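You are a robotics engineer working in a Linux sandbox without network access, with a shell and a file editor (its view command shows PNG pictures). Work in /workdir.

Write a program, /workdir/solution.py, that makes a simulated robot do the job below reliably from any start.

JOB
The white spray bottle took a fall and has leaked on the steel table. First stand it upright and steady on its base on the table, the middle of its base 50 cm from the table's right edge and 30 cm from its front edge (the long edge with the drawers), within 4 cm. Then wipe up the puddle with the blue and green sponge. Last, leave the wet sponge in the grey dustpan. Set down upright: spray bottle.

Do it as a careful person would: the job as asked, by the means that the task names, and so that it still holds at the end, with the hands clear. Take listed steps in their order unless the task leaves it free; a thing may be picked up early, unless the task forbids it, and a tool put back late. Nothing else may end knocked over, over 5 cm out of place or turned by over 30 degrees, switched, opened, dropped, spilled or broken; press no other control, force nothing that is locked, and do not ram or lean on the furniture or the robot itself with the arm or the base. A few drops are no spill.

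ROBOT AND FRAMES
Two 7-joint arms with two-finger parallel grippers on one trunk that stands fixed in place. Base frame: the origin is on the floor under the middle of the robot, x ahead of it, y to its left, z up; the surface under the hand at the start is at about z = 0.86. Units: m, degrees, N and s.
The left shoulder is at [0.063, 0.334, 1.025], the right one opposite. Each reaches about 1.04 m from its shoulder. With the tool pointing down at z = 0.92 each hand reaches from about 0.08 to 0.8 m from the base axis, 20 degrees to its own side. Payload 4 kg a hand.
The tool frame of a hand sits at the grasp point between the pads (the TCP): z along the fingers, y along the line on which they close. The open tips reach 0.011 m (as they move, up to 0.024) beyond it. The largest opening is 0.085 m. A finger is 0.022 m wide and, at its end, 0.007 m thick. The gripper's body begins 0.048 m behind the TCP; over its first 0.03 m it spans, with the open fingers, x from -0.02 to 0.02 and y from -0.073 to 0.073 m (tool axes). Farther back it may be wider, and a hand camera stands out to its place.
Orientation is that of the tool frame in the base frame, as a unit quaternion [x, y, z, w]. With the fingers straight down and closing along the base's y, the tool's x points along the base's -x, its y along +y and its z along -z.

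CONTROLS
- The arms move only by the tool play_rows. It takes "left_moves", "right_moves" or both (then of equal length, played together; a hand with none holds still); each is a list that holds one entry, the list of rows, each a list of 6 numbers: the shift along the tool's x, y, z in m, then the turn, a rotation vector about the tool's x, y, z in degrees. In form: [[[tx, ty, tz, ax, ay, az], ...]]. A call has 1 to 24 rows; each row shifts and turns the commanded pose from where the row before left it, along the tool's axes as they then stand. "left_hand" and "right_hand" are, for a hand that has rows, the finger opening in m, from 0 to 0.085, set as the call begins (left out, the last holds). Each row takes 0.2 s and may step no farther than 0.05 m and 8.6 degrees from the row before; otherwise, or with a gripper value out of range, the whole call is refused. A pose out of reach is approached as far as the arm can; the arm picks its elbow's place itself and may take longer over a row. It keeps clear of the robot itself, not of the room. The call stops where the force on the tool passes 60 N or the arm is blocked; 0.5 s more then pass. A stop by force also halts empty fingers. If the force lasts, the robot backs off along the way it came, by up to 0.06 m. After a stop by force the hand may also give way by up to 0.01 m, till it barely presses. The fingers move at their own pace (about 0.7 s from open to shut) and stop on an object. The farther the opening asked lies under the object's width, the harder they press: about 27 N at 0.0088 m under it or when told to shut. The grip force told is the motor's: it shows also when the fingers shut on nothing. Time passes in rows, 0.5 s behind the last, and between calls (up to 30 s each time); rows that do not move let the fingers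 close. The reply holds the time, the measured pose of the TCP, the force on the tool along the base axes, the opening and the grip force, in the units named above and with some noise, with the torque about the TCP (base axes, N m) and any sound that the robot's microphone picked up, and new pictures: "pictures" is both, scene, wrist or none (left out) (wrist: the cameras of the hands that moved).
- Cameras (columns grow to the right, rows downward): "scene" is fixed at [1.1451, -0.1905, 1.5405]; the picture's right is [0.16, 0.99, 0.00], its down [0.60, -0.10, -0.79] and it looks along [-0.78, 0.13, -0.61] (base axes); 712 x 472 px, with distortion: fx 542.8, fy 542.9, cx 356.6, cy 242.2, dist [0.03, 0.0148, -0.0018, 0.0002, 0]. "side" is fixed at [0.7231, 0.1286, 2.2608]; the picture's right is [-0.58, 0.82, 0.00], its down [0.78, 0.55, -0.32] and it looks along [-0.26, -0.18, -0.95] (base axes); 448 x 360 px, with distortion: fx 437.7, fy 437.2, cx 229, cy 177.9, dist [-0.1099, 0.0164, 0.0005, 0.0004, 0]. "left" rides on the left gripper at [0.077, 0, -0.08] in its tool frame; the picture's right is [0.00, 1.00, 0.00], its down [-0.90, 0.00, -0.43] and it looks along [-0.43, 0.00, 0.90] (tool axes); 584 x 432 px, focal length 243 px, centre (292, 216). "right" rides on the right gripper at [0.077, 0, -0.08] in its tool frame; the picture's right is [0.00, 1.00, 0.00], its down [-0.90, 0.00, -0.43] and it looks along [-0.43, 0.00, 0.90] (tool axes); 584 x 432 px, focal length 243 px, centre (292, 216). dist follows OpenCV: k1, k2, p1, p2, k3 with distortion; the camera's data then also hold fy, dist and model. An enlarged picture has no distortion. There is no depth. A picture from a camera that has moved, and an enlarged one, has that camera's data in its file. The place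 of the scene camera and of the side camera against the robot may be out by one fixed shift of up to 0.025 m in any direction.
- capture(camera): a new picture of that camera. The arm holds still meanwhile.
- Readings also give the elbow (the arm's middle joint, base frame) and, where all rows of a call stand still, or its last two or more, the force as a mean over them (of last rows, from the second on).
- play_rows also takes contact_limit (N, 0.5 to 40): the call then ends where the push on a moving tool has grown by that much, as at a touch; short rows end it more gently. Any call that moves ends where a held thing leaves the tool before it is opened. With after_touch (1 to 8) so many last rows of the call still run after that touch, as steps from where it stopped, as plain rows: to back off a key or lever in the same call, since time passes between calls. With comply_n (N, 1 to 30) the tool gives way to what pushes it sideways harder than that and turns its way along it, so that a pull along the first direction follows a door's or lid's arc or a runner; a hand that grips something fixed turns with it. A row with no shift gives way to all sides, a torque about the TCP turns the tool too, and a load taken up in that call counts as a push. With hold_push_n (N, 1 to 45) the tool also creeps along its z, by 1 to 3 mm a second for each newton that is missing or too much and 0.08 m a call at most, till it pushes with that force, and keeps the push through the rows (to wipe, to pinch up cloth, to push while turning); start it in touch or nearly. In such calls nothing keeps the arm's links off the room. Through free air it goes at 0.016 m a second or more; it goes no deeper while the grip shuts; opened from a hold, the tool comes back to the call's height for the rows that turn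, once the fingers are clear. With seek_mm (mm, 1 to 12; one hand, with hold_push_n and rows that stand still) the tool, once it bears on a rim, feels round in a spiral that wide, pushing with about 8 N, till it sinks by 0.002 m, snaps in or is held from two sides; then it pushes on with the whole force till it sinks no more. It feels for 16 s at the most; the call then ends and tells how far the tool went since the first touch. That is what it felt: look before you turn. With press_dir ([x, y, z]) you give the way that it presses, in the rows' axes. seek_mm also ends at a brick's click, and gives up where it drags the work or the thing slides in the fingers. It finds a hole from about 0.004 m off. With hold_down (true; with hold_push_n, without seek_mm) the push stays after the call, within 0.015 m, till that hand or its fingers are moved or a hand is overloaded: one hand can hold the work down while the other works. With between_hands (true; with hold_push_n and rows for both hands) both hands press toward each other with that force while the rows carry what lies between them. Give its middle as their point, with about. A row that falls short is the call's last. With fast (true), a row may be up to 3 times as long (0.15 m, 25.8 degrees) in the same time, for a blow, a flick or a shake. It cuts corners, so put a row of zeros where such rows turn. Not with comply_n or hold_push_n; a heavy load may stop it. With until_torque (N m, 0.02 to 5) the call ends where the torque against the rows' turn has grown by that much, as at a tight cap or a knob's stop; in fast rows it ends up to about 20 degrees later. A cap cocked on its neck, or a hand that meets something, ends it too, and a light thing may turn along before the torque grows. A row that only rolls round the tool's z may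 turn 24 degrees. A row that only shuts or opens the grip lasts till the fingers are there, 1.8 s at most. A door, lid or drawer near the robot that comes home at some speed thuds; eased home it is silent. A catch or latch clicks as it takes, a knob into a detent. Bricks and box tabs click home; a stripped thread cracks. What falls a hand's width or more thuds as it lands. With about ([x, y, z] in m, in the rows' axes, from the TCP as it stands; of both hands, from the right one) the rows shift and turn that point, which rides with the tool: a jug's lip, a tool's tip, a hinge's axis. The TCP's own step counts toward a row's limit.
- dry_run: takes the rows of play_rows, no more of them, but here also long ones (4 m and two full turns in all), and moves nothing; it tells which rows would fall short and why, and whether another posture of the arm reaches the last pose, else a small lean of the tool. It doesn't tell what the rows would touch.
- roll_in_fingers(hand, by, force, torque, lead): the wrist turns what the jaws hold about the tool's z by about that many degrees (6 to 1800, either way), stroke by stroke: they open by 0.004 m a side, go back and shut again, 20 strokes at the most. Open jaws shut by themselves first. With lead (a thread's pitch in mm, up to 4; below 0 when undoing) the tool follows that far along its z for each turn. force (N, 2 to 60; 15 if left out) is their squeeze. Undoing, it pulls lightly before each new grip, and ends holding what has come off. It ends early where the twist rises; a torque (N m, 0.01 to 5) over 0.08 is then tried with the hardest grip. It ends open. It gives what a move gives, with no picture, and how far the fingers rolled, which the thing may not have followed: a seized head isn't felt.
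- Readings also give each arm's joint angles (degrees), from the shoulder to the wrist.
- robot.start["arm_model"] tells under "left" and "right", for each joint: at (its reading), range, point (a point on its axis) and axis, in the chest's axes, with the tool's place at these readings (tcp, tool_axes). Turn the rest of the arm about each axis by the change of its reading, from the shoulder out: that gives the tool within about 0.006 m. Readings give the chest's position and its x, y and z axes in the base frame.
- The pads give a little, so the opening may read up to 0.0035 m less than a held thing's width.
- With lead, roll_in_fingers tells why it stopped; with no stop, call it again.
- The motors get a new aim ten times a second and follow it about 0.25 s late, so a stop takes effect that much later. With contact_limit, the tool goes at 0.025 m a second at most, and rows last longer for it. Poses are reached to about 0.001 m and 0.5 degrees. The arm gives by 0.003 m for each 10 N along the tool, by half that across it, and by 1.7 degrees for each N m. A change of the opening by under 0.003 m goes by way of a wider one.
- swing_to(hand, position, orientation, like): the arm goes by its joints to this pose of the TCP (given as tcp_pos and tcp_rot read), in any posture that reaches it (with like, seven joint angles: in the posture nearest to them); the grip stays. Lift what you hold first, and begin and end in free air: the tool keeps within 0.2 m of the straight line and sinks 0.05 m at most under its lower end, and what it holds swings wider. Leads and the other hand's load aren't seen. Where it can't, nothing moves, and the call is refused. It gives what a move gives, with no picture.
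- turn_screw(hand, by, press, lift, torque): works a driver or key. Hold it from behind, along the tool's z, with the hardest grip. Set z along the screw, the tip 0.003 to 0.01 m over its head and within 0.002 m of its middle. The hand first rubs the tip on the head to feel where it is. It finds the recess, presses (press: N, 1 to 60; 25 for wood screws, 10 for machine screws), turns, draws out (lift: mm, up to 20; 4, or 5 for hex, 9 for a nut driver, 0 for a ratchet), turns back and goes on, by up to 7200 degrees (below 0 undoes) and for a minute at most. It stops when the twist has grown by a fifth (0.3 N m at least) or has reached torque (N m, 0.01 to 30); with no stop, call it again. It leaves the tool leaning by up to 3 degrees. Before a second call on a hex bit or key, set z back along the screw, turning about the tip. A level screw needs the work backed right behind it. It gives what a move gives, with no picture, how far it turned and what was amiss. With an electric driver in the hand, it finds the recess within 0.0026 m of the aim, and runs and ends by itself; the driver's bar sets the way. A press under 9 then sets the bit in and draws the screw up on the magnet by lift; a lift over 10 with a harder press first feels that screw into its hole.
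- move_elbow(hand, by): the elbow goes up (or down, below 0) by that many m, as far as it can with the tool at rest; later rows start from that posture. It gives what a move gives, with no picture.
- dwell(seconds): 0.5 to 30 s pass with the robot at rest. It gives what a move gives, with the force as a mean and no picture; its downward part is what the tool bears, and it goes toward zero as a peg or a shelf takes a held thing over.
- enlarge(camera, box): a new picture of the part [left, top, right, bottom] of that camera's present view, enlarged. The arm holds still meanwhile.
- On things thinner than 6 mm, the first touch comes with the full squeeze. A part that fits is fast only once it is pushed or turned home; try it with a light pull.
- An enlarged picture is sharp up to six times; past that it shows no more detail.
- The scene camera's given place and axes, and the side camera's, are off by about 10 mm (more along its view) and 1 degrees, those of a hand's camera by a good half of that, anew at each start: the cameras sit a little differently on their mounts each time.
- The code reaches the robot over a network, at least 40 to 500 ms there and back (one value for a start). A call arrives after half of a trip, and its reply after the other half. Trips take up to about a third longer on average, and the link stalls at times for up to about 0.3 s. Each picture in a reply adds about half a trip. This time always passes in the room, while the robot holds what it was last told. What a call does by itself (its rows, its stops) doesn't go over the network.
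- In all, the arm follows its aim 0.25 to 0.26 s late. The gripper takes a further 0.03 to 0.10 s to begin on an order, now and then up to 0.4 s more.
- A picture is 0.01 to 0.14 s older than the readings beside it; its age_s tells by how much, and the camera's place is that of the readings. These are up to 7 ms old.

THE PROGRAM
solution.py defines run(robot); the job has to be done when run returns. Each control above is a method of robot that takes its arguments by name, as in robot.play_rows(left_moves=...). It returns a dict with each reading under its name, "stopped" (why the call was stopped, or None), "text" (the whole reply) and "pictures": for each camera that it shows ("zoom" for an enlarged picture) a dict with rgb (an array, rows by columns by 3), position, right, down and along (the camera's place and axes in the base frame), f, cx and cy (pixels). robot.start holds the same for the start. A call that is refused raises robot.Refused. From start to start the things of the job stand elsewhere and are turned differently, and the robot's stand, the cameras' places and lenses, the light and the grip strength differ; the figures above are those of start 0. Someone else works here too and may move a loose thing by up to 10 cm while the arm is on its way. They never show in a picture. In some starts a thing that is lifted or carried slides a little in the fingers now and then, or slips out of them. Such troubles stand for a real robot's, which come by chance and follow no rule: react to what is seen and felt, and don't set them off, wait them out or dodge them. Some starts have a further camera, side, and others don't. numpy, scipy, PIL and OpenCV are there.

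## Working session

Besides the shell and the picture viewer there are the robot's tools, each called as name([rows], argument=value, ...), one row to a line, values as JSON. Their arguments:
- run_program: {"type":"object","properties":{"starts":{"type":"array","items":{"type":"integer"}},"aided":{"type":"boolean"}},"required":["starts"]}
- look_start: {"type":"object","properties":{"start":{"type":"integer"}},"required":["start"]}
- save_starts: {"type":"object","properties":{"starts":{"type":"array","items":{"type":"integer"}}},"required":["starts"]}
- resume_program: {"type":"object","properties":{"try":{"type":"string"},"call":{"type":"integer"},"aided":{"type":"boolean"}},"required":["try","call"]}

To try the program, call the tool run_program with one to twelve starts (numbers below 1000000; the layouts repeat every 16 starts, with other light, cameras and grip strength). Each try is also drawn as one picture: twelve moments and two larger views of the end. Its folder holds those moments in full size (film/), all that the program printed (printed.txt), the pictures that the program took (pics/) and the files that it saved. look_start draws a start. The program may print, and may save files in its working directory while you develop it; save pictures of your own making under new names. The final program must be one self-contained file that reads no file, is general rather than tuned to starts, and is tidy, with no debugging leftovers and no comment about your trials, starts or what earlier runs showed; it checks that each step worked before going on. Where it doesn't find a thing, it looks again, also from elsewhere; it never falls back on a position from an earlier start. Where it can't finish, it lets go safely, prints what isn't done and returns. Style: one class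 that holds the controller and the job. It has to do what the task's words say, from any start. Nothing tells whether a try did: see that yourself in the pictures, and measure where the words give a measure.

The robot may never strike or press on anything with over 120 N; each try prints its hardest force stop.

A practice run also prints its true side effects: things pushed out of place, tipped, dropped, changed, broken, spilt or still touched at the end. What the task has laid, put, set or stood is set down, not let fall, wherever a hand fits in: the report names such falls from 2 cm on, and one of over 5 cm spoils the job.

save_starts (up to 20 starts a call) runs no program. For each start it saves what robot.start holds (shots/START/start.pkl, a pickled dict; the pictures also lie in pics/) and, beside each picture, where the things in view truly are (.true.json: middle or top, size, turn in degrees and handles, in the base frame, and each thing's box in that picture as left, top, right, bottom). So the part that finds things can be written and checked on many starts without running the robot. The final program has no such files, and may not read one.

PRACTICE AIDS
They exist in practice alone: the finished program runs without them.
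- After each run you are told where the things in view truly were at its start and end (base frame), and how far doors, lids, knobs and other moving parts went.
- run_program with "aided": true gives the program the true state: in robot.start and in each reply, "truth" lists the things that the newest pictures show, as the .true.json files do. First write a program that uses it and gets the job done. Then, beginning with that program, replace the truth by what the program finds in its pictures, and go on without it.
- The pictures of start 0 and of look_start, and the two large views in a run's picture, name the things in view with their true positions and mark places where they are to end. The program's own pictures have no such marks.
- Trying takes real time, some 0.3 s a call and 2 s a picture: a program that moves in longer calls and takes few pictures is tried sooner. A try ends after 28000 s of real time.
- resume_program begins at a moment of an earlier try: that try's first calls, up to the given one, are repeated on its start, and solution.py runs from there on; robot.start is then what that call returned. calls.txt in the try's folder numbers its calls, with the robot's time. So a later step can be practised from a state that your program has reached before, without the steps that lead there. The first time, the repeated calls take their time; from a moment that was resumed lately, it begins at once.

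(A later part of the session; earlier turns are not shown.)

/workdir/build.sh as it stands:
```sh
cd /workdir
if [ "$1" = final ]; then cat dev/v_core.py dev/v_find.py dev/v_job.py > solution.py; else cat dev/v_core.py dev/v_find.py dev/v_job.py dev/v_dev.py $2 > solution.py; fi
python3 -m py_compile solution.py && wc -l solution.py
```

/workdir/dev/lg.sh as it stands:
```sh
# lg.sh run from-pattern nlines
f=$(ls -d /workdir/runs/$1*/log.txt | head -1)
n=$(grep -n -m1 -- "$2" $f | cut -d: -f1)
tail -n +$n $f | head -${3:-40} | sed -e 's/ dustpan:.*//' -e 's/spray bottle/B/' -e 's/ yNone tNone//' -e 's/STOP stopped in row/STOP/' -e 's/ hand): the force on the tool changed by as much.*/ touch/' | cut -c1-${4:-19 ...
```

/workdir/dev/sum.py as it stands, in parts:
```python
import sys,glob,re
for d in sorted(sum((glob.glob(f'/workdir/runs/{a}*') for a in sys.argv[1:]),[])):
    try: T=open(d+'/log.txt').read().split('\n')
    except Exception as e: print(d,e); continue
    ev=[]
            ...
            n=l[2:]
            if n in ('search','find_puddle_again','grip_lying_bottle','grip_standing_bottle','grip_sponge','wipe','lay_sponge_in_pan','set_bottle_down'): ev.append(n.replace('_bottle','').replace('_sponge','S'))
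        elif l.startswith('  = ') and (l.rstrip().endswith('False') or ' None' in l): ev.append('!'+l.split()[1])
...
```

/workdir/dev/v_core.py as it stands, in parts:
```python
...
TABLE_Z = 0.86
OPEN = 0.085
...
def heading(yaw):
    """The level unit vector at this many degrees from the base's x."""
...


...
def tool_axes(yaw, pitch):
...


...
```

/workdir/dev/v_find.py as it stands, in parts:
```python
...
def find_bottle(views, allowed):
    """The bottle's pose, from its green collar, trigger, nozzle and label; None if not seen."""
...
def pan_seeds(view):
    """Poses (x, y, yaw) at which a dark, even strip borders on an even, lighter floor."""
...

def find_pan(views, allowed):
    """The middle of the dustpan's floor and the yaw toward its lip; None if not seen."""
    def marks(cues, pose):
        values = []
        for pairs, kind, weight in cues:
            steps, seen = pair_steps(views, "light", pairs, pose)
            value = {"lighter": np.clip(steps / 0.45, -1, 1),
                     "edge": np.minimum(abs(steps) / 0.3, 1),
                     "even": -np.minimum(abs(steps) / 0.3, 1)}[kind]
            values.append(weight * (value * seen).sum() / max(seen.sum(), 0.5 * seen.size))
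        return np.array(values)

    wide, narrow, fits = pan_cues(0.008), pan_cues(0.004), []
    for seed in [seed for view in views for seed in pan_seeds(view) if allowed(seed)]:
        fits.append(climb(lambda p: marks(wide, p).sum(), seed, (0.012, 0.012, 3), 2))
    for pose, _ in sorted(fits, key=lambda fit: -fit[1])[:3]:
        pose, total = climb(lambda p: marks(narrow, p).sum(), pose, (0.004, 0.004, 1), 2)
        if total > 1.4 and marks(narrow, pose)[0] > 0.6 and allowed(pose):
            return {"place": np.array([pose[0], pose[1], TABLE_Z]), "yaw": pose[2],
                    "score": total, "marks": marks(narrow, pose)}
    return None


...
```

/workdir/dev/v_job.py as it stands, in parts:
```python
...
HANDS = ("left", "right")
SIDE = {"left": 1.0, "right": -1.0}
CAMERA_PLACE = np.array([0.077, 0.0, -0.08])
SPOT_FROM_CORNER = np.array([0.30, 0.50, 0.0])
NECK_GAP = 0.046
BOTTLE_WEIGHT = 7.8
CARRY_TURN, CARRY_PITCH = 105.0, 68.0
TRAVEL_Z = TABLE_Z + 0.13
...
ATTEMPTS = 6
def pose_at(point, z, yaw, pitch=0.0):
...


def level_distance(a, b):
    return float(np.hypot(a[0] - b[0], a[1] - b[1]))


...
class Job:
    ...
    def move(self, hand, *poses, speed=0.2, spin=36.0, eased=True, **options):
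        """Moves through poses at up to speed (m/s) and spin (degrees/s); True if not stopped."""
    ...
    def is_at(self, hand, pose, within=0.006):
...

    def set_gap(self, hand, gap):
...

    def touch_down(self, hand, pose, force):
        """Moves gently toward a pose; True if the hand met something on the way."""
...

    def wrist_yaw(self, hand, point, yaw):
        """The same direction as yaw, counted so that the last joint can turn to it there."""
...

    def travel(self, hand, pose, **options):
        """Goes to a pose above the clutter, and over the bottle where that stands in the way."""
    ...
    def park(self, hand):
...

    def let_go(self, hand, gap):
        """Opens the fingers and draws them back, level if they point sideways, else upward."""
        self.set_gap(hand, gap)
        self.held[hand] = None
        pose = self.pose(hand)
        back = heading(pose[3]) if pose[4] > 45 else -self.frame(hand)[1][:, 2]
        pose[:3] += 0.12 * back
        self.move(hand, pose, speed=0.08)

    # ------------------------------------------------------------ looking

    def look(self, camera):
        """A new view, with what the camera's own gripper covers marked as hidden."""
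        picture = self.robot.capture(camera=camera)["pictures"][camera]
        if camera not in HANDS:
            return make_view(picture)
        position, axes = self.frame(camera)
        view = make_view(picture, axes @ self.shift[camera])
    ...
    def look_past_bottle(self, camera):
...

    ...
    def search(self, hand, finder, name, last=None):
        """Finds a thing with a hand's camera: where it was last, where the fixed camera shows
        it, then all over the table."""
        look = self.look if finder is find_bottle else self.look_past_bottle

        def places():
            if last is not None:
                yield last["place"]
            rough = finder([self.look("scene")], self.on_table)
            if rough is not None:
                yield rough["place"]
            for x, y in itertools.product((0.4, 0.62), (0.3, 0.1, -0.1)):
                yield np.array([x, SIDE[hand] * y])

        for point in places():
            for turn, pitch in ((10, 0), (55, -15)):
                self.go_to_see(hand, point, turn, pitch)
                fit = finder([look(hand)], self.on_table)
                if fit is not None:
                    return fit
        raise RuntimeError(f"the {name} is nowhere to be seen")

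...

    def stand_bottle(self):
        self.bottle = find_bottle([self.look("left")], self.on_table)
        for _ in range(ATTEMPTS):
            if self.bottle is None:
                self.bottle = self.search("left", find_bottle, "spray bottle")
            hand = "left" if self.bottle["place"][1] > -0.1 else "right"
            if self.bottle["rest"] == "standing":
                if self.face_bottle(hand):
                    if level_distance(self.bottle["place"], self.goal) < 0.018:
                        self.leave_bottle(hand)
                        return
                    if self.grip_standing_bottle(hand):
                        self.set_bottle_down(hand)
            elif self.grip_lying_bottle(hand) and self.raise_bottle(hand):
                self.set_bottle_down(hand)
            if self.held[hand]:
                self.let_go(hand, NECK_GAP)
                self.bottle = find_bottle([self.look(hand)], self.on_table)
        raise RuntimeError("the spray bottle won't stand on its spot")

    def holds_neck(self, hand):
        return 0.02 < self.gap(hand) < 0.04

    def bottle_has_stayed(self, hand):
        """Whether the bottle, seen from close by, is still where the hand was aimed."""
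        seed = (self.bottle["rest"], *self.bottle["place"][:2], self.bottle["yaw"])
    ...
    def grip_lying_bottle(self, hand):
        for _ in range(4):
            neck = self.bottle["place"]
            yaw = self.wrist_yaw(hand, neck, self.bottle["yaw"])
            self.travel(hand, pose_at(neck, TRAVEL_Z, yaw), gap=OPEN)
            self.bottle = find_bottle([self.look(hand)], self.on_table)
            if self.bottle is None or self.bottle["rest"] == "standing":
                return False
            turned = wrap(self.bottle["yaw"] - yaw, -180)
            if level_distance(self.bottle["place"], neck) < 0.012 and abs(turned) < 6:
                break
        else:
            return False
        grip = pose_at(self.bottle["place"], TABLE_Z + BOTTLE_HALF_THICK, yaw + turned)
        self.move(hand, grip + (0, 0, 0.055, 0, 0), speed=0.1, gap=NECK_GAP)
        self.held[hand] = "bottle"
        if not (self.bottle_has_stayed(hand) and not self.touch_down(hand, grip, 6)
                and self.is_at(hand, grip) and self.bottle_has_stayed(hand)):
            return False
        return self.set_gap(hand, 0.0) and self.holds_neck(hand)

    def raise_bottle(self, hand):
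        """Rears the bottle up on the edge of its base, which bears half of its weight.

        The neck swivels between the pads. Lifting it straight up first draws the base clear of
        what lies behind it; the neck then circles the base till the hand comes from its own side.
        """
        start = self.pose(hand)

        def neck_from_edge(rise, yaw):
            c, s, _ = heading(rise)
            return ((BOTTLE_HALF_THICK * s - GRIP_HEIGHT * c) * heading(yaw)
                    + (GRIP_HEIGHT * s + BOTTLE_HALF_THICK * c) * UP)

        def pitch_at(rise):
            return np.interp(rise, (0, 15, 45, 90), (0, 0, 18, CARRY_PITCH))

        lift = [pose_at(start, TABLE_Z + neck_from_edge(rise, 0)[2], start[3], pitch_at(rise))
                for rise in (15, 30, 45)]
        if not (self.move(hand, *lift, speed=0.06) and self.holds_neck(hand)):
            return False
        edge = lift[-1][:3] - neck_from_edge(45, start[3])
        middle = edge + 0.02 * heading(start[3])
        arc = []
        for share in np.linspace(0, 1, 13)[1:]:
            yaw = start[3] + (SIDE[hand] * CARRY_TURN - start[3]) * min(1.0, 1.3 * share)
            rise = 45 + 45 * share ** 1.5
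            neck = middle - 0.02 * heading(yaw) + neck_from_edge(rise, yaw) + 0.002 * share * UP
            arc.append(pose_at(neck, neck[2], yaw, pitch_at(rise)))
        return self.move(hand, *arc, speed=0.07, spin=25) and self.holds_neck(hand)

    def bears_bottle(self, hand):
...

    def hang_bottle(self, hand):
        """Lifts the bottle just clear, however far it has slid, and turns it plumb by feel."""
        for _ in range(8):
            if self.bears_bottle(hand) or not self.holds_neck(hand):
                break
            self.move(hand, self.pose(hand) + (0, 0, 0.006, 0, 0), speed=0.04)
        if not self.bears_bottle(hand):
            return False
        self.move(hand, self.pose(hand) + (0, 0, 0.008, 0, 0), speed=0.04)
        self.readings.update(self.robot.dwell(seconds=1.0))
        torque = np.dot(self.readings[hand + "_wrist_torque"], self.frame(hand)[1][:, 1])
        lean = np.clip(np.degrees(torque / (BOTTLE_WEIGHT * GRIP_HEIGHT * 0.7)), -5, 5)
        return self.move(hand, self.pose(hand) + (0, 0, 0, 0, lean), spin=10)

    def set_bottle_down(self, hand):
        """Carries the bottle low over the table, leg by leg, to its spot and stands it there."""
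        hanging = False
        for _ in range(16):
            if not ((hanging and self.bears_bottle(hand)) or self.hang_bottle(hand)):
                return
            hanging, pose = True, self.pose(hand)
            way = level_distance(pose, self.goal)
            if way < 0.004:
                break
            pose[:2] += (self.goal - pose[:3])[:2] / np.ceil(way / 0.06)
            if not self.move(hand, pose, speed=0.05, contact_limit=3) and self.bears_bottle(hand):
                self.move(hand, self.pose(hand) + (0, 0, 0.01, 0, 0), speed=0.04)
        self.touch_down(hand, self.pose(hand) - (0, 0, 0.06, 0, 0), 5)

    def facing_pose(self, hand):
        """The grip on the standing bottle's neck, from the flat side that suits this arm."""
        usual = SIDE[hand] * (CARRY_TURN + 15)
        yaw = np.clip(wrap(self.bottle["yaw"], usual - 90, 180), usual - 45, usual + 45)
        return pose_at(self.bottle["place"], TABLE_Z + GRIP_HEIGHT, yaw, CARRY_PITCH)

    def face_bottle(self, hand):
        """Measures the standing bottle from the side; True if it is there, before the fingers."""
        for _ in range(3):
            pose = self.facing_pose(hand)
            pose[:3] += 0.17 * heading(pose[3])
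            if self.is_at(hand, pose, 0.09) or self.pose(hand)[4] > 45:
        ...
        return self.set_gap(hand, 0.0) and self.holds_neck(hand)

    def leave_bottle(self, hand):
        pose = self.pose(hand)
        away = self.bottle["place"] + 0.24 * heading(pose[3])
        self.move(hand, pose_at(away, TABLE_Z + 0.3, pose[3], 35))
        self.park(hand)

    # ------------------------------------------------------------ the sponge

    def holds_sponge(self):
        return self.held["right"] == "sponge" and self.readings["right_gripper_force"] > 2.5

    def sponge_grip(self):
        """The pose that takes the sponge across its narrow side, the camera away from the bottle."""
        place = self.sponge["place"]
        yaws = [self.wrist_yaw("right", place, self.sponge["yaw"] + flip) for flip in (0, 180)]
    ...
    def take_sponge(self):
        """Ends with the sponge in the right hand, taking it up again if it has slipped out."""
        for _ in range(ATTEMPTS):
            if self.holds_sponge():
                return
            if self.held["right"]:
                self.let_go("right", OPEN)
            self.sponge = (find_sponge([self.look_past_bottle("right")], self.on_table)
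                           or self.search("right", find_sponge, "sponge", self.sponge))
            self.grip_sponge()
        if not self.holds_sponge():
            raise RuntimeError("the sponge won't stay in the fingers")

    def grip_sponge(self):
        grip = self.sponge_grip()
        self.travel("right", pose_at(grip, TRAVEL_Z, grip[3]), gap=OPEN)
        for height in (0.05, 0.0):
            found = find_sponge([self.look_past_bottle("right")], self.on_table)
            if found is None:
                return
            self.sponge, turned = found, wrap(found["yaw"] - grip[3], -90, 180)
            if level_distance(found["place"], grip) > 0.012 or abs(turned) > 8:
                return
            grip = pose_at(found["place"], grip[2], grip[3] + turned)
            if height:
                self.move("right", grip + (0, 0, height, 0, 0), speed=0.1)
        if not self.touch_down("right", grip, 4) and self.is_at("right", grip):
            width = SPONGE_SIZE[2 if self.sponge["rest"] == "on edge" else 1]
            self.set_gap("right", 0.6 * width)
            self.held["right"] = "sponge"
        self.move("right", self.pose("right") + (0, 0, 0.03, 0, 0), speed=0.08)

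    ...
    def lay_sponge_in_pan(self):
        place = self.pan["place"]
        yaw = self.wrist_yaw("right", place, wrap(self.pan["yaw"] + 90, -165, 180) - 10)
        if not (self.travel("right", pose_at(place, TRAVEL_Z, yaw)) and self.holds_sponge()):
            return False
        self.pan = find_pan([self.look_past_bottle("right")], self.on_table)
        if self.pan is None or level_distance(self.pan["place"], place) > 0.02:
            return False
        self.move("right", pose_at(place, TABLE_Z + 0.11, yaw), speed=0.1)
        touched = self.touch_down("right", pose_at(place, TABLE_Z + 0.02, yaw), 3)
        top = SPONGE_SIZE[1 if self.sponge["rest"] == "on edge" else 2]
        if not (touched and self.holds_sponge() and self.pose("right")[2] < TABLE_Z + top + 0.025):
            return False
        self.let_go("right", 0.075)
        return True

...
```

```bash
cd /workdir; python3 dev/sum.py 010; sh dev/lg.sh 010_start16 "> grip_lying" 200 150 | grep -v -e '^> bottle_has' -e dwell | sed 's/ sponge:.*//' | awk '/> wipe_puddle/{exit} {print}' | tail -n +10
```

```text
010_start10 239.9 grip_lying set_down gripS wipe layS_in_pan !find_pan !lay_sponge_in_pan search layS_in_pan !find_pan !lay_sponge_in_pan search layS_in_pan !find_pan !lay_sponge_in_pan search layS_in_pan !find_pan !lay_sponge_in_pan search layS_in_pan !find_pan !lay_sponge_in_pan search layS_in_pan search |  []
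010_start11 161.6 grip_lying set_down gripS wipe layS_in_pan search |  []
010_start12 160.0 !find_pan grip_lying set_down gripS wipe search layS_in_pan search |  []
010_start13 158.4 grip_lying set_down gripS wipe layS_in_pan search |  []
010_start14 161.2 grip_lying set_down gripS wipe layS_in_pan search |  []
010_start15 161.5 !find_pan grip_lying set_down gripS wipe search layS_in_pan search |  []
010_start16 212.9 grip_lying set_down !hang_bottle grip_lying set_down !find_sponge search gripS wipe layS_in_pan search |  []
010_start8 194.5 !find_pan grip_lying STOP(hand): the held thing left the tool;) !raise_bottle grip_lying set_down gripS wipe search layS_in_pan search |  []
    shot 11 left B:[0.37, 0.132, 0.888] y-75.0 t91
  = bottle_has_stayed True 
    39.0 l n15 [0.318 0.114 0.89 ] y14 p0 F[-0.4, -0.3, 0.5] T[-0.02, 0.03, 0.0] g0.046/0.0 j[31, 17, -9, 119, 3, 43, 121]  
    shot 12 left B:[0.37, 0.132, 0.888] y-75.0 t91
  = bottle_has_stayed True 
    40.8 l n3 [0.318 0.114 0.89 ] y14 p0 F[-0.6, 0.2, 0.2] T[0.02, 0.03, 0.11] g0.030/40.5 j[31, 17, -9, 119, 3, 43, 121]  
  = grip_lying_bottle True 
> raise_bottle
    44.8 l n17 [0.316 0.114 1.013] y15 p18 F[0.5, -0.3, -4.2] T[-0.03, 0.11, 0.02] g0.030/40.8 j[22, 15, -7, 98, -10, 79, 138]  
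    49.2 l n18 [0.413 0.061 1.038] y69 p33 F[-2.2, 1.0, -1.6] T[0.03, 0.24, 0.14] g0.030/41.0 j[14, 19, 0, 93, -34, 74, 108]  
    53.4 l n18 [0.447 0.156 1.052] y105 p68 F[0.9, -1.2, 1.0] T[-0.03, -0.24, 0.01] g0.030/40.8 j[-12, 20, 7, 124, -74, 77, 143]  
  = raise_bottle True 
> set_bottle_down
> hang_bottle
    54.6 l n3 [0.446 0.155 1.055] y105 p68 F[0.5, -0.5, -8.3] T[0.06, -0.04, 0.03] g0.030/40.4 j[-12, 19, 7, 123, -74, 77, 141]  
    56.0 l n3 [0.446 0.155 1.065] y105 p68 F[-0.7, 0.6, -7.7] T[0.06, 0.05, -0.01] g0.030/40.9 j[-12, 18, 7, 122, -73, 78, 140]  
    59.0 l n4 [0.446 0.155 1.064] y105 p66 F[-0.1, 0.3, -7.9] T[0.02, -0.01, 0.03] g0.030/40.4 j[-11, 16, 7, 122, -72, 75, 137]  
  = hang_bottle True 
    62.1 l n10 [0.468 0.104 1.064] y105 p66 F[0.1, 0.7, -7.6] T[0.04, 0.01, -0.01] g0.030/40.5 j[-5, 17, 3, 120, -78, 68, 134]  
    64.5 l n10 [0.48  0.073 1.064] y105 p65 F[-0.2, 0.4, -0.4] T[-0.01, 0.02, 0.03] g0.032/0.0 j[-1, 18, 1, 118, -81, 64, 132] STOP 7 (left touch
> hang_bottle
    65.8 l n3 [0.481 0.074 1.069] y105 p65 F[-0.3, -0.8, -0.2] T[0.0, 0.0, 0.02] g0.000/32.9 j[-1, 18, 1, 117, -80, 64, 130]  
  = hang_bottle False 
> let_go
    67.5 l n3 [0.481 0.074 1.069] y105 p65 F[-0.4, -0.1, 0.2] T[-0.01, 0.02, 0.03] g0.046/0.1 j[-1, 18, 1, 118, -80, 64, 130]  
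    70.8 l n13 [0.45  0.19  1.069] y105 p66 F[-0.4, 0.5, -0.1] T[-0.01, -0.03, 0.0] g0.046/0.1 j[-15, 17, 8, 119, -68, 80, 137]  
    shot 13 left B:[0.48, -0.113, 0.887] y10.0 t91
  = find_bottle <lying [ 0.494 -0.173] 100.0 sc 219.63 {1: -0.0, 2: 0.51, 4: 0.39, 6: -0.01}> 0.22s
> grip_lying_bottle
    75.4 r n18 [ 0.405 -0.271  1.117] y-96 p0 F[-0.4, -0.5, 0.5] T[0.01, -0.03, -0.01] g0.085/0.0 j[-41, 11, -62, 86, 10, 87, 62]  
    79.6 r n18 [ 0.45  -0.223  1.053] y-178 p0 F[-0.3, 0.3, 1.1] T[0.01, -0.01, -0.01] g0.085/0.1 j[-15, 18, -42, 88, 12, 78, -26]  
    83.8 r n18 [ 0.493 -0.173  0.99 ] y100 p-0 F[0.3, -0.2, 0.1] T[-0.02, 0.0, 0.02] g0.085/0.0 j[4, 25, -22, 86, 9, 69, -108]  
    shot 14 right B:[0.48, -0.113, 0.887] y10.0 t91
  = find_bottle <lying [ 0.492 -0.167] 100.0 sc 2386.70 {1: -0.0, 2: 0.72, 4: 0.42, 6: -0.01}> 0.22s
    85.9 r n5 [ 0.492 -0.167  0.942] y100 p-0 F[-0.2, 0.2, 0.8] T[0.0, -0.03, 0.02] g0.046/0.0 j[6, 28, -21, 91, 11, 62, -110]  
    shot 15 right B:[0.48, -0.113, 0.887] y10.0 t91
  = bottle_has_stayed True 
    89.7 r n15 [ 0.493 -0.167  0.888] y100 p0 F[-0.6, 0.5, -0.8] T[0.01, 0.03, 0.0] g0.046/0.1 j[6, 32, -21, 96, 13, 53, -112]  
    shot 16 right B:[0.48, -0.113, 0.887] y10.0 t91
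  = bottle_has_stayed True 
    91.6 r n3 [ 0.493 -0.168  0.889] y100 p0 F[0.6, 0.1, 0.2] T[-0.03, -0.01, 0.02] g0.030/41.2 j[6, 32, -21, 96, 13, 53, -112]  
  = grip_lying_bottle True 
> raise_bottle
    95.6 r n17 [ 0.493 -0.167  1.013] y100 p18 F[-0.2, 0.5, -5.2] T[-0.09, 0.05, 0.01] g0.030/40.6 j[20, 28, -18, 79, 24, 82, -122]  
    99.8 r n18 [ 0.574 -0.08   1.027] y158 p26 F[-0.7, -1.8, -3.8] T[-0.29, 0.04, 0.12] g0.030/40.8 j[20, 30, -28, 79, 40, 67, -80]  
    104.0 r n18 [0.532 0.007 1.044] y-146 p39 F[0.0, -1.4, -0.9] T[-0.22, -0.19, 0.09] g0.030/40.5 j[0, 21, -48, 102, 44, 29, -39]  
    108.2 r n18 [ 0.468 -0.043  1.052] y-105 p68 F[2.0, 0.1, 1.6] T[-0.02, -0.09, -0.02] g0.030/40.4 j[-48, 62, -93, 121, 47, 10, 17]  
  = raise_bottle True 
> set_bottle_down
> hang_bottle
    109.4 r n3 [ 0.467 -0.043  1.053] y-105 p68 F[-0.3, 0.8, -8.0] T[0.0, 0.0, -0.02] g0.030/41.0 j[-48, 62, -93, 121, 47, 11, 17]  
    110.7 r n3 [ 0.467 -0.043  1.065] y-105 p68 F[0.0, 0.3, -7.5] T[-0.01, 0.03, -0.02] g0.030/40.9 j[-48, 61, -95, 121, 46, 12, 17]  
    113.3 r n2 [ 0.467 -0.043  1.064] y-105 p67 F[1.2, 0.0, -7.3] T[0.03, 0.03, 0.02] g0.030/40.5 j[-48, 61, -95, 120, 46, 13, 17]  
  = hang_bottle True 
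    115.4 r n6 [ 0.489 -0.02   1.064] y-105 p67 F[-0.4, -0.9, -8.3] T[0.01, 0.02, 0.02] g0.030/40.8 j[-43, 60, -92, 116, 46, 12, 17]  
    117.4 r n6 [0.511 0.003 1.065] y-105 p67 F[0.7, 0.9, -8.0] T[-0.02, 0.03, 0.01] g0.030/41.0 j[-38, 60, -90, 111, 46, 13, 17]  
    119.2 r n17 [0.51  0.002 1.052] y-105 p67 F[0.4, 1.0, -4.2] T[-0.01, -0.05, 0.01] g0.030/40.6 j[-38, 61, -88, 113, 47, 11, 17] STOP 6 (right touch
> let_go
    121.0 r n3 [0.51  0.002 1.052] y-105 p67 F[1.0, -0.3, 0.2] T[-0.01, -0.02, 0.0] g0.046/0.1 j[-38, 61, -88, 112, 47, 11, 17]  
    124.2 r n13 [ 0.48  -0.114  1.053] y-105 p67 F[0.2, -0.2, 0.9] T[0.02, -0.02, 0.01] g0.046/0.0 j[-57, 71, -101, 118, 44, 26, 26]  
    shot 17 right B:[0.516, 0.005, 0.995] y167.0 t0
  = find_bottle <standing [0.514 0.008] 253.6 sc 3365.00 {1: -0.0, 2: 0.79, 4: 0.1, 6: -0.01}> 0.29s
> face_bottle
    127.2 l n9 [0.558 0.171 1.049] y75 p68 F[0.2, 0.4, 0.1] T[0.0, -0.01, -0.03] g0.085/0.1 j[-11, 46, 1, 71, -58, 101, 126]  
    shot 18 left B:[0.516, 0.005, 0.995] y167.0 t0
  = find_bottle <standing [ 0.513 -0.001] 257.5 sc 1582.72 {1: -0.04, 2: 0.77, 4: -0.09, 6: -0.03}> 0.33s
  = face_bottle True 
> leave_bottle
    129.9 l n8 [0.574 0.231 1.16 ] y75 p35 F[-0.3, -0.2, -0.8] T[-0.01, 0.0, 0.01] g0.085/0.1 j[-4, 36, 8, 43, -39, 112, 105]  
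> park
    133.7 l n16 [0.36  0.321 1.18 ] y15 p0 F[-0.9, -1.2, -0.1] T[0.0, -0.03, -0.01] g0.085/0.0 j[5, -1, 3, 83, 0, 98, 163]  
```

View /workdir/runs/010_start16/film.png

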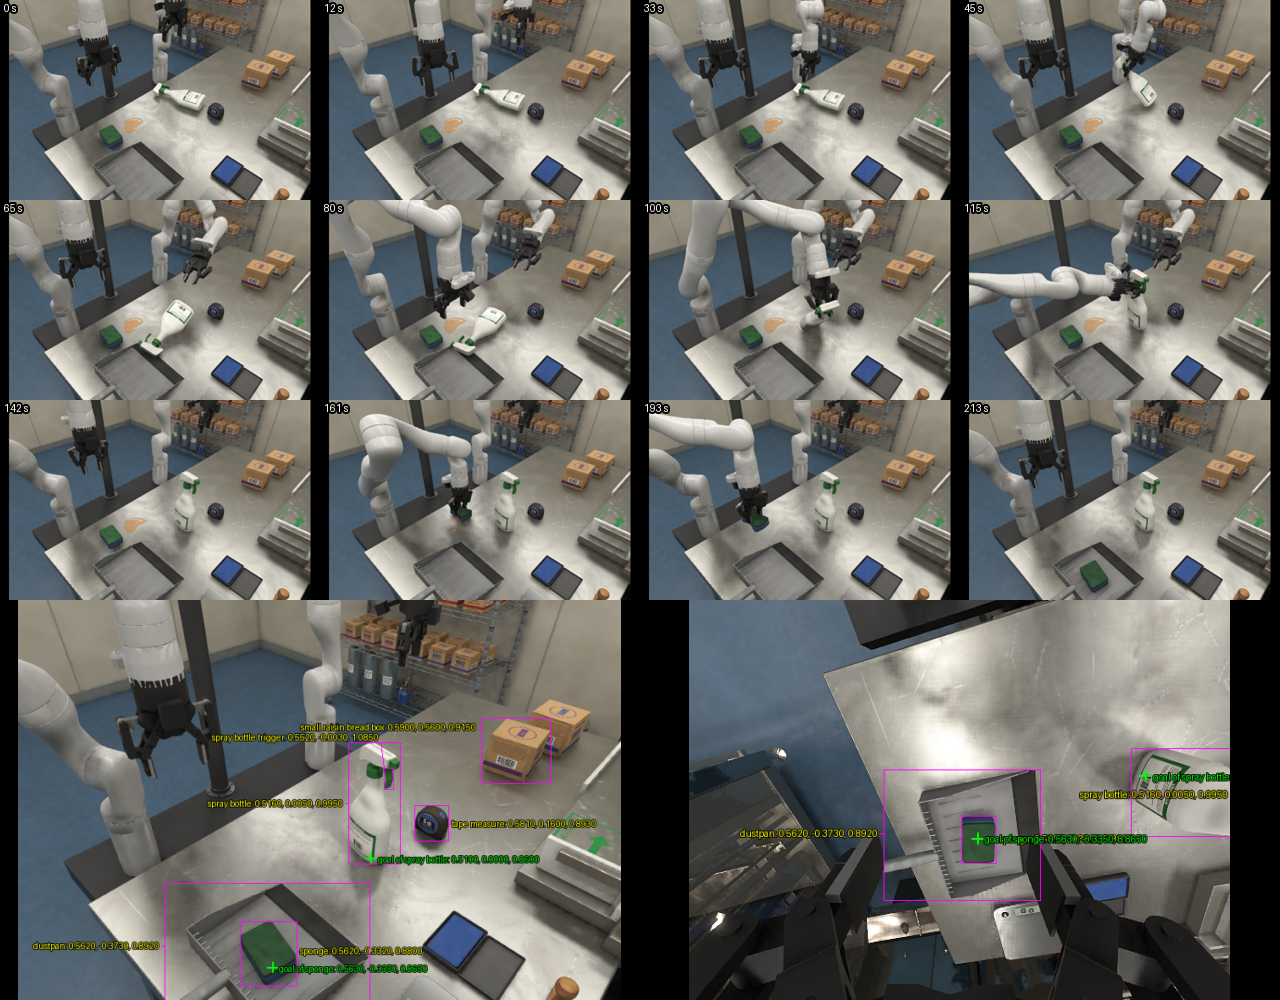

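```bash
cd /workdir; sh dev/lg.sh 010_start8 "> raise_bottle" 16 170 | sed 's/ sponge:.*//'; sh dev/lg.sh 010_start10 "> stow" 16 150; grep -A1 -e "shot" runs/010_start10/log.txt | grep -B1 "find_pan None" | grep shot | cut -c1-16 | tr '\n' ' '; python3 dev/rs.py 010_start10 3 6,7,20,21,22,23 0.75
```

```text
> raise_bottle
    40.3 l n17 [0.368 0.194 0.967] y14 p7 F[-0.2, 0.8, 0.3] T[0.0, -0.01, -0.01] g0.000/25.5 j[23, 13, 4, 107, -5, 65, 148] STOP 12 (left hand): the held thing left the t
  = raise_bottle False 
> let_go
    42.3 l n3 [0.368 0.194 0.967] y14 p6 F[-0.3, -0.6, -0.1] T[0.0, 0.01, -0.02] g0.046/0.1 j[23, 13, 4, 107, -4, 64, 148]  
    45.7 l n13 [0.381 0.197 1.086] y14 p7 F[0.3, -0.5, -0.1] T[0.0, -0.02, 0.01] g0.046/0.2 j[22, 8, 3, 89, -4, 87, 147]  
    shot 12 left B:[0.414, 0.211, 0.887] y-73.0 t91
  = find_bottle <lying [0.362 0.192] 17.5 sc 1132.01 {1: -0.0, 2: 0.68, 4: 0.66, 6: -0.01}> 0.18s
> grip_lying_bottle
    48.3 l n5 [0.361 0.191 0.989] y17 p0 F[-0.3, 0.1, 0.1] T[-0.02, -0.02, -0.02] g0.085/0.1 j[25, 6, 0, 110, 0, 62, 138]  
    shot 13 left B:[0.414, 0.211, 0.887] y-73.0 t91
  = find_bottle <lying [0.362 0.192] 17.2 sc 2335.35 {1: -0.0, 2: 0.7, 4: 0.53, 6: -0.01}> 0.23s
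    50.8 l n5 [0.363 0.194 0.944] y17 p0 F[-0.8, 0.0, 0.0] T[0.01, 0.01, 0.0] g0.046/0.0 j[24, 10, 0, 115, 0, 53, 139]  
> bottle_has_stayed
    shot 14 left B:[0.414, 0.211, 0.887] y-73.0 t91
  = bottle_has_stayed True 
> stow_sponge
> take_sponge
> lay_sponge_in_pan
    176.2 r n9 [ 0.678 -0.249  0.991] y-4 p-0 F[0.0, -0.1, -0.2] T[0.0, 0.0, 0.02] g0.038/7.4 j[-9, 56, -58, 43, 45, 95, 149]  
    shot 19 right B:[0.61, -0.003, 0.995] y12.0 t0 sponge:[0.678, -0.249, 0.97]
  = find_pan None 0.38s
  = lay_sponge_in_pan False 
> take_sponge
> search
    shot 20 scene B:[0.61, -0.003, 0.995] y12.0 t0 sponge:[0.678, -0.249, 0.97]
  = find_pan < [ 0.645 -0.017] 274.5 sc 1.40 [ 1.     0.478  0.293  0.046  0.034 -0.211 -0.239]> 0.43s
    181.4 r n18 [ 0.676 -0.249  1.103] y-4 p-0 F[0.0, 0.3, -0.4] T[0.02, 0.02, -0.01] g0.038/7.9 j[4, 55, -44, 8, 41, 117, 164]  
    shot 21 right B:[0.61, -0.003, 0.995] y12.0 t0 sponge:[0.676, -0.249, 1.082]
  = find_pan < [ 0.673 -0.255] 94.5 sc 2.14 [ 1.     0.458  0.4    0.179  0.292 -0.119 -0.071]> 0.32s
  = search < [ 0.673 -0.255] 94.5 sc 2.14 [ 1.     0.458  0.4    0.179  0.292 -0.119 -0.071]> 
> lay_sponge_in_pan
    shot 19 righ     shot 22 righ     shot 25 righ     shot 28 righ     shot 31 righ 
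```

View /workdir/viz/rs.png

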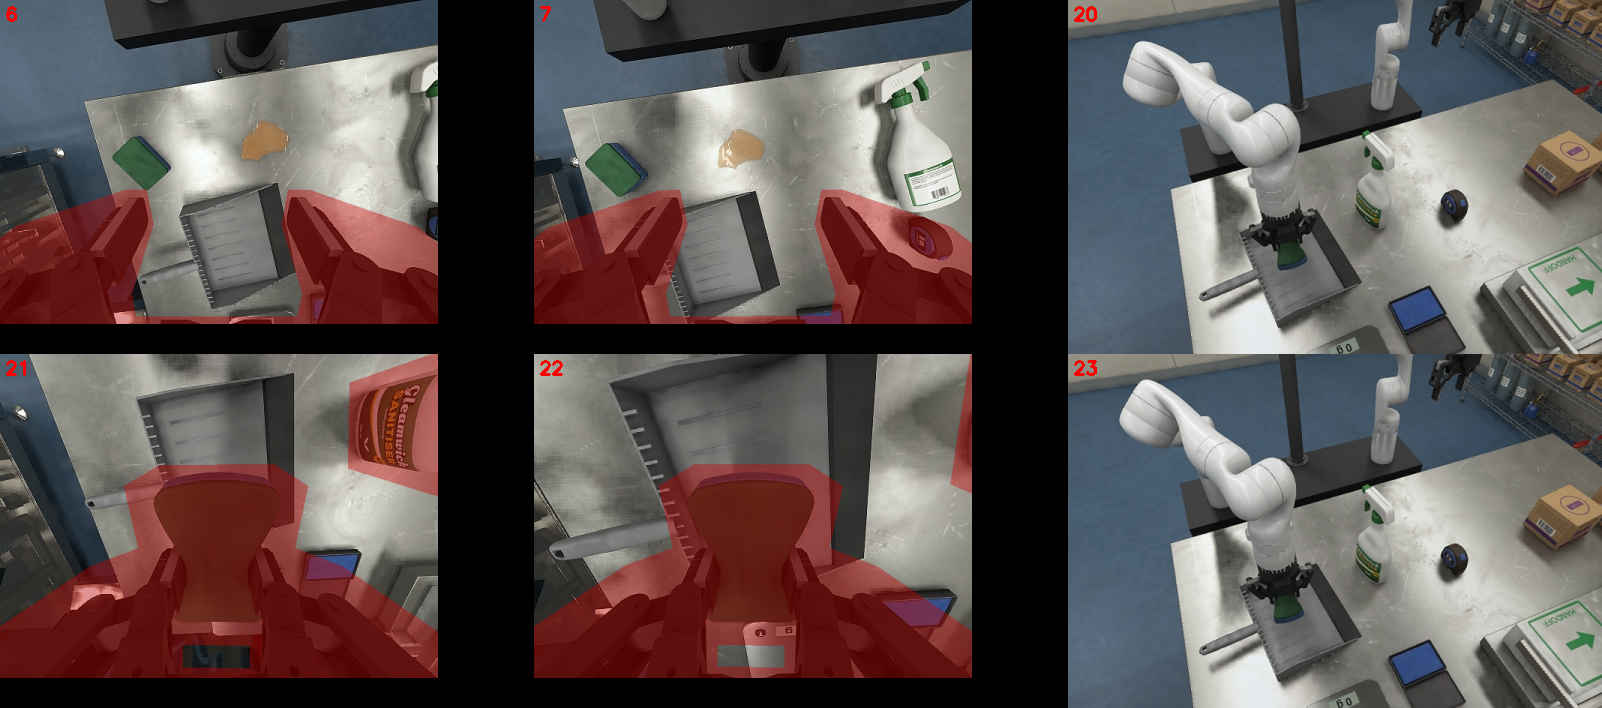

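```bash
cd /workdir; cp dev/v_job.py dev/v_job_old2.py; python3 - <<'EOF'
s=open('dev/v_job.py').read()
def R(a,b):
    global s
    assert s.count(a)>=1,a
    s=s.replace(a,b)
a=s.index('    def stand_bottle(self):'); b=s.index('    def holds_neck(self, hand):')
s=s[:a]+'''    def stand_bottle(self):
        """Rears the bottle up where it lies, then carries it to its spot."""
        hand = "left"
        self.bottle = find_bottle([self.look(hand)], self.on_table)
        for _ in range(2 * ATTEMPTS):
            self.bottle = self.bottle or self.search(hand, find_bottle, "spray bottle")
            if SIDE[hand] * self.bottle["place"][1] < -0.15:
                self.park(hand)
                hand = OTHER[hand]
            if self.bottle["rest"] != "standing":
                if self.grip_lying_bottle(hand):
                    self.raise_bottle(hand)
            elif level_distance(self.bottle["place"], self.goal) > 0.018:
                if self.grip_standing_bottle(hand):
                    self.carry_bottle(hand)
            else:
                self.park(hand)
                return
            if self.held[hand]:
                self.let_go(hand)
                here = {"rest": "standing", "place": self.last_release, "yaw": self.bottle["yaw"]}
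                self.bottle = find_bottle([self.look(hand)], self.on_table)
        raise RuntimeError("the spray bottle won't stand on its spot")

'''.replace('''                here = {"rest": "standing", "place": self.last_release, "yaw": self.bottle["yaw"]}
''','')+s[b:]
R('''        return self.move(hand, *arc, speed=0.07, spin=25) and self.holds_neck(hand)
''','''        if self.move(hand, *arc, speed=0.07, spin=25) and self.hang_bottle(hand):
            self.set_down(hand, 5)
''')
R('''        if not (self.move(hand, *lift, speed=0.06) and self.holds_neck(hand)):
            return False''','''        if not (self.move(hand, *lift, speed=0.06) and self.holds_neck(hand)):
            return''')
a=s.index('    def hang_bottle(self, hand):'); b=s.index('    # ------------------------------------------------------------ the sponge')
s=s[:a]+'''    def hang_bottle(self, hand):
        """Lifts the bottle just clear of the table, however far it has slid in the fingers."""
        for _ in range(8):
            was_clear = self.bears_bottle(hand)
            if not (self.holds_neck(hand) and self.rise(hand, 0.007)):
                return False
            if was_clear:
                break
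        return self.bears_bottle(hand)

    def head_grip(self, hand):
        """The pose that takes the standing bottle by the flat sides of its head, from above."""
        place = self.bottle["place"]
        yaw = min((self.wrist_yaw(hand, place, self.bottle["yaw"] + turn) for turn in (-90, 90)),
                  key=abs)
        return pose_at(place, TABLE_Z + HEAD_HEIGHT, yaw, HEAD_PITCH)

    def grip_standing_bottle(self, hand):
        aim = self.head_grip(hand)
        self.travel(hand, backed_off(aim, 0.09), gap=OPEN)
        self.bottle = find_bottle([self.look(hand)], self.on_table)
        if self.bottle is None or self.bottle["rest"] != "standing":
            return False
        grip = self.head_grip(hand)
        if level_distance(grip, aim) > 0.012 or abs(grip[3] - aim[3]) > 10:
            return False
        return self.close_on_bottle(hand, grip, 0.06)

    def carry_bottle(self, hand):
        """Carries the bottle low over the table, leg by leg, to its spot and stands it there."""
        clear = False
        for _ in range(16):
            if not (clear or self.hang_bottle(hand)):
                break
            pose = self.pose(hand)
            way = pose_at(self.goal, pose[2], 15 * SIDE[hand], pose[4]) - pose
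            if np.hypot(*way[:2]) < 0.003:
                break
            leg = way / np.ceil(np.hypot(*way[:2]) / 0.08)
            clear = self.move(hand, pose + leg, contact_limit=3) and self.bears_bottle(hand)
        if self.bears_bottle(hand):
            self.set_down(hand, 5)

'''+s[b:]
R('''        self.move(hand, grip + (0, 0, 0.055, 0, 0), speed=0.1, gap=NECK_GAP)
        self.held[hand] = "bottle"
        if not (self.bottle_has_stayed(hand) and not self.touch_down(hand, grip, 6)
                and self.is_at(hand, grip) and self.bottle_has_stayed(hand)):
            return False
        return self.set_gap(hand, 0.0) and self.holds_neck(hand)
''','''        return self.close_on_bottle(hand, grip, NECK_GAP)

    def close_on_bottle(self, hand, grip, gap):
        """Feels its way in to a grip and shuts the fingers, unless the bottle has been moved."""
        self.move(hand, backed_off(grip, 0.055), speed=0.1, gap=gap)
        self.held[hand] = "bottle"
        if not (self.bottle_has_stayed(hand) and not self.touch_down(hand, grip, 4)
                and self.is_at(hand, grip) and self.bottle_has_stayed(hand)):
            return False
        return self.set_gap(hand, 0.0) and self.holds_neck(hand)
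''')
a=s.index('    def let_go(self, hand, gap):'); b=s.index('    # ------------------------------------------------------------ looking')
s=s[:a]+'''    def rise(self, hand, by):
        return self.move(hand, self.pose(hand) + (0, 0, by, 0, 0), speed=0.08)

    def set_down(self, hand, force):
        """Lowers the hand till what it holds bears on something; True if it does."""
        pose = self.pose(hand)
        return self.touch_down(hand, pose_at(pose, TABLE_Z + 0.02, *pose[3:]), force)

    def let_go(self, hand):
        """Opens the fingers and draws them back, level if they point sideways."""
        self.set_gap(hand, NECK_GAP if self.held[hand] == "bottle" else 0.075)
        self.held[hand] = None
        pose = self.pose(hand)
        away = pose + (*0.12 * heading(pose[3]), 0, 0) if pose[4] > 45 else backed_off(pose, 0.1)
        self.move(hand, away, speed=0.08)

'''+s[b:]
R('self.let_go("right", OPEN)','self.let_go("right")')
R('self.let_go("right", 0.075)','self.let_go("right")')
R('''self.move("right", self.pose("right") + (0, 0, 0.03, 0, 0), speed=0.08)''','self.rise("right", 0.03)')
R('''def level_distance(a, b):''','''def backed_off(pose, by):
    return pose - (*by * tool_axes(*pose[3:])[:, 2], 0, 0)


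def level_distance(a, b):''')
R('SIDE = {"left": 1.0, "right": -1.0}','SIDE = {"left": 1.0, "right": -1.0}\nOTHER = {"left": "right", "right": "left"}')
R('BOTTLE_WEIGHT = 7.8','BOTTLE_WEIGHT = 7.8\nHEAD_HEIGHT, HEAD_PITCH = 0.248, -25.0')
R('''        if not (self.travel("right", pose_at(place, TRAVEL_Z, yaw)) and self.holds_sponge()):
            return False
        self.pan = find_pan([self.look_past_bottle("right")], self.on_table)
''','''        if not (self.travel("right", pose_at(place, TABLE_Z + 0.19, yaw)) and self.holds_sponge()):
            return False
        self.pan = find_pan([self.look_past_bottle("right")], self.on_table, self.pan)
''')
R('''        touched = self.touch_down("right", pose_at(place, TABLE_Z + 0.02, yaw), 3)''','''        touched = self.set_down("right", 3)''')
R('fit = finder([look(hand)], self.on_table)','fit = finder([look(hand)], self.on_table)')
open('dev/v_job.py','w').write(s)
s=open('dev/v_find.py').read()
R('def find_pan(views, allowed):','def find_pan(views, allowed, last=None):')
R('''    for seed in [seed for view in views for seed in pan_seeds(view) if allowed(seed)]:
''','''    seeds = [seed for view in views for seed in pan_seeds(view) if allowed(seed)]
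    for seed in seeds + ([(*last["place"][:2], last["yaw"])] if last else []):
''')
open('dev/v_find.py','w').write(s)
d=open('dev/v_dev.py').read()
d=d.replace('holds_neck ','holds_neck rise head_grip ')
open('dev/v_dev.py','w').write(d)
d=open('dev/sum.py').read()
d=d.replace("'set_bottle_down'","'carry_bottle'")
open('dev/sum.py','w').write(d)
EOF
sh build.sh
```

```text
1167 solution.py
```

run_program(starts=[16,3,10,8], aided=true)

```text
start 16: the program ran to its end; ended at 234 s after 137 calls; force stops 0; side effects: sponge was laid on the spill, not wiped over it; picture: runs/011_start16/film.png
truly, at the start (base frame, m): spray bottle middle [0.37, 0.132, 0.888], turned -75.0 degrees; buffer table top [0.6, 0.21, 0.86], turned -90.0 degrees; sponge middle [0.349, -0.273, 0.876]; dustpan top [0.563, -0.335, 0.865], turned 88.0 degrees; spray bottle trigger middle [0.273, 0.145, 0.888], turned to -0.0 degrees (shut 0.0, open 20.0); dustpan middle [0.562, -0.373, 0.892], turned 88.0 degrees; tape measure middle [0.581, 0.16, 0.893], turned 1.0 degrees
truly, at the end (base frame, m): spray bottle middle [0.442, 0.14, 0.995], turned 12.0 degrees; buffer table top [0.6, 0.21, 0.86], turned -90.0 degrees; sponge middle [0.349, -0.273, 0.876]; dustpan top [0.563, -0.335, 0.865], turned 88.0 degrees; spray bottle trigger middle [0.406, 0.132, 1.085], turned to -0.0 degrees (shut 0.0, open 20.0); dustpan middle [0.562, -0.373, 0.892], turned 88.0 degrees; tape measure middle [0.581, 0.16, 0.893], turned 1.0 degrees; small raisin bread box middle [0.59, 0.56, 0.915], turned -84.0 degrees
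truly, parts that move: spray bottle trigger turns from 0 (shut) to 20 (open) degrees: -0 at the start, -0 to -0 on the way, -0 at the end; supply drawer slides from 0 (shut) to 360 (open) mm: 0 at the start, 0 to 0 on the way, 0 at the end
Stopped because the spray bottle won't stand on its spot. Not done: stand the spray bottle on its spot; wipe up the puddle; leave the sponge in the dustpan.
goal [0.51  0.003 0.86 ] bottle None todo ['stand the spray bottle on its spot', 'wipe up the puddle', 'leave the sponge in the dustpan']

start 3: the program ran to its end; ended at 158 s after 108 calls; force stops 0; side effects: sponge was laid on the spill, not wiped over it; picture: runs/011_start3/film.png
truly, at the start (base frame, m): spray bottle middle [0.337, 0.274, 0.887], turned -75.0 degrees; buffer table top [0.6, 0.26, 0.86], turned -90.0 degrees; sponge middle [0.327, -0.207, 0.876]; dustpan top [0.581, -0.233, 0.865], turned 83.0 degrees; spray bottle trigger middle [0.241, 0.286, 0.885], turned to -0.0 degrees (shut 0.0, open 20.0); tape measure middle [0.549, 0.3, 0.893], turned 1.0 degrees; dustpan middle [0.576, -0.271, 0.892], turned 83.0 degrees
truly, at the end (base frame, m): spray bottle middle [0.411, 0.288, 0.995], turned 17.0 degrees; buffer table top [0.6, 0.26, 0.86], turned -90.0 degrees; sponge middle [0.327, -0.207, 0.876]; dustpan top [0.581, -0.233, 0.865], turned 83.0 degrees; spray bottle trigger middle [0.376, 0.278, 1.085], turned to -0.0 degrees (shut 0.0, open 20.0); tape measure middle [0.549, 0.3, 0.893], turned 1.0 degrees; dustpan middle [0.576, -0.271, 0.892], turned 83.0 degrees
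truly, parts that move: spray bottle trigger turns from 0 (shut) to 20 (open) degrees: -0 at the start, -0 to -0 on the way, -0 at the end; supply drawer slides from 0 (shut) to 360 (open) mm: 0 at the start, 0 to 0 on the way, 0 at the end; kitchen scale tare button slides from 0 (shut) to 2 (open) mm: -0 at the start, -0 to -0 on the way, -0 at the end; tool drawer slides from 0 (shut) to 360 (open) mm: 0 at the start, 0 to 0 on the way, 0 at the end
Stopped because the spray bottle won't stand on its spot. Not done: stand the spray bottle on its spot; wipe up the puddle; leave the sponge in the dustpan.
goal [0.506 0.053 0.86 ] bottle None todo ['stand the spray bottle on its spot', 'wipe up the puddle', 'leave the sponge in the dustpan']

start 10: the program ran to its end; ended at 200 s after 109 calls; force stops 0; side effects: sponge was laid on the spill, not wiped over it; picture: runs/011_start10/film.png
truly, at the start (base frame, m): spray bottle middle [0.47, 0.186, 0.888], turned -75.0 degrees; buffer table top [0.7, 0.21, 0.86], turned -90.0 degrees; sponge middle [0.448, -0.405, 0.876]; dustpan top [0.672, -0.252, 0.865], turned 96.0 degrees; spray bottle trigger middle [0.373, 0.199, 0.888], turned to -0.0 degrees (shut 0.0, open 20.0); dustpan middle [0.676, -0.29, 0.892], turned 96.0 degrees; tape measure middle [0.681, 0.214, 0.893], turned 1.0 degrees
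truly, at the end (base frame, m): spray bottle middle [0.538, 0.198, 0.995], turned 12.0 degrees; buffer table top [0.7, 0.21, 0.86], turned -90.0 degrees; sponge middle [0.448, -0.405, 0.876]; dustpan top [0.672, -0.252, 0.865], turned 96.0 degrees; spray bottle trigger middle [0.502, 0.19, 1.085], turned to -0.0 degrees (shut 0.0, open 20.0); dustpan middle [0.676, -0.29, 0.892], turned 96.0 degrees; tape measure middle [0.681, 0.214, 0.893], turned 1.0 degrees
truly, parts that move: spray bottle trigger turns from 0 (shut) to 20 (open) degrees: -0 at the start, -0 to -0 on the way, -0 at the end; supply drawer slides from 0 (shut) to 360 (open) mm: 0 at the start, 0 to 0 on the way, 0 at the end; tool drawer slides from 0 (shut) to 360 (open) mm: 0 at the start, 0 to 0 on the way, 0 at the end
Stopped because the spray bottle won't stand on its spot. Not done: stand the spray bottle on its spot; wipe up the puddle; leave the sponge in the dustpan.
goal [ 0.615 -0.001  0.86 ] bottle None todo ['stand the spray bottle on its spot', 'wipe up the puddle', 'leave the sponge in the dustpan']

start 8: the program ran to its end; ended at 166 s after 99 calls; force stops 0; side effects: sponge was laid on the spill, not wiped over it; picture: runs/011_start8/film.png
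truly, at the start (base frame, m): spray bottle middle [0.42, 0.211, 0.888], turned -75.0 degrees; buffer table top [0.65, 0.26, 0.86], turned -90.0 degrees; sponge middle [0.369, -0.244, 0.876]; dustpan top [0.64, -0.335, 0.865], turned -94.0 degrees; spray bottle trigger middle [0.323, 0.224, 0.888], turned to -0.0 degrees (shut 0.0, open 20.0); tape measure middle [0.631, 0.239, 0.893], turned 1.0 degrees
truly, at the end (base frame, m): spray bottle middle [0.439, 0.205, 0.995], turned 17.0 degrees; sponge middle [0.369, -0.244, 0.876]; dustpan top [0.64, -0.335, 0.865], turned -94.0 degrees; spray bottle trigger middle [0.404, 0.194, 1.085], turned to -0.0 degrees (shut 0.0, open 20.0); tape measure middle [0.631, 0.239, 0.893], turned 1.0 degrees; dustpan middle [0.643, -0.297, 0.892], turned -94.0 degrees
truly, parts that move: spray bottle trigger turns from 0 (shut) to 20 (open) degrees: -0 at the start, -0 to -0 on the way, -0 at the end; supply drawer slides from 0 (shut) to 360 (open) mm: 0 at the start, 0 to 0 on the way, 0 at the end; tool drawer slides from 0 (shut) to 360 (open) mm: 0 at the start, 0 to 0 on the way, 0 at the end
Stopped because the spray bottle won't stand on its spot. Not done: stand the spray bottle on its spot; wipe up the puddle; leave the sponge in the dustpan.
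goal [0.564 0.05  0.86 ] bottle None todo ['stand the spray bottle on its spot', 'wipe up the puddle', 'leave the sponge in the dustpan']
```

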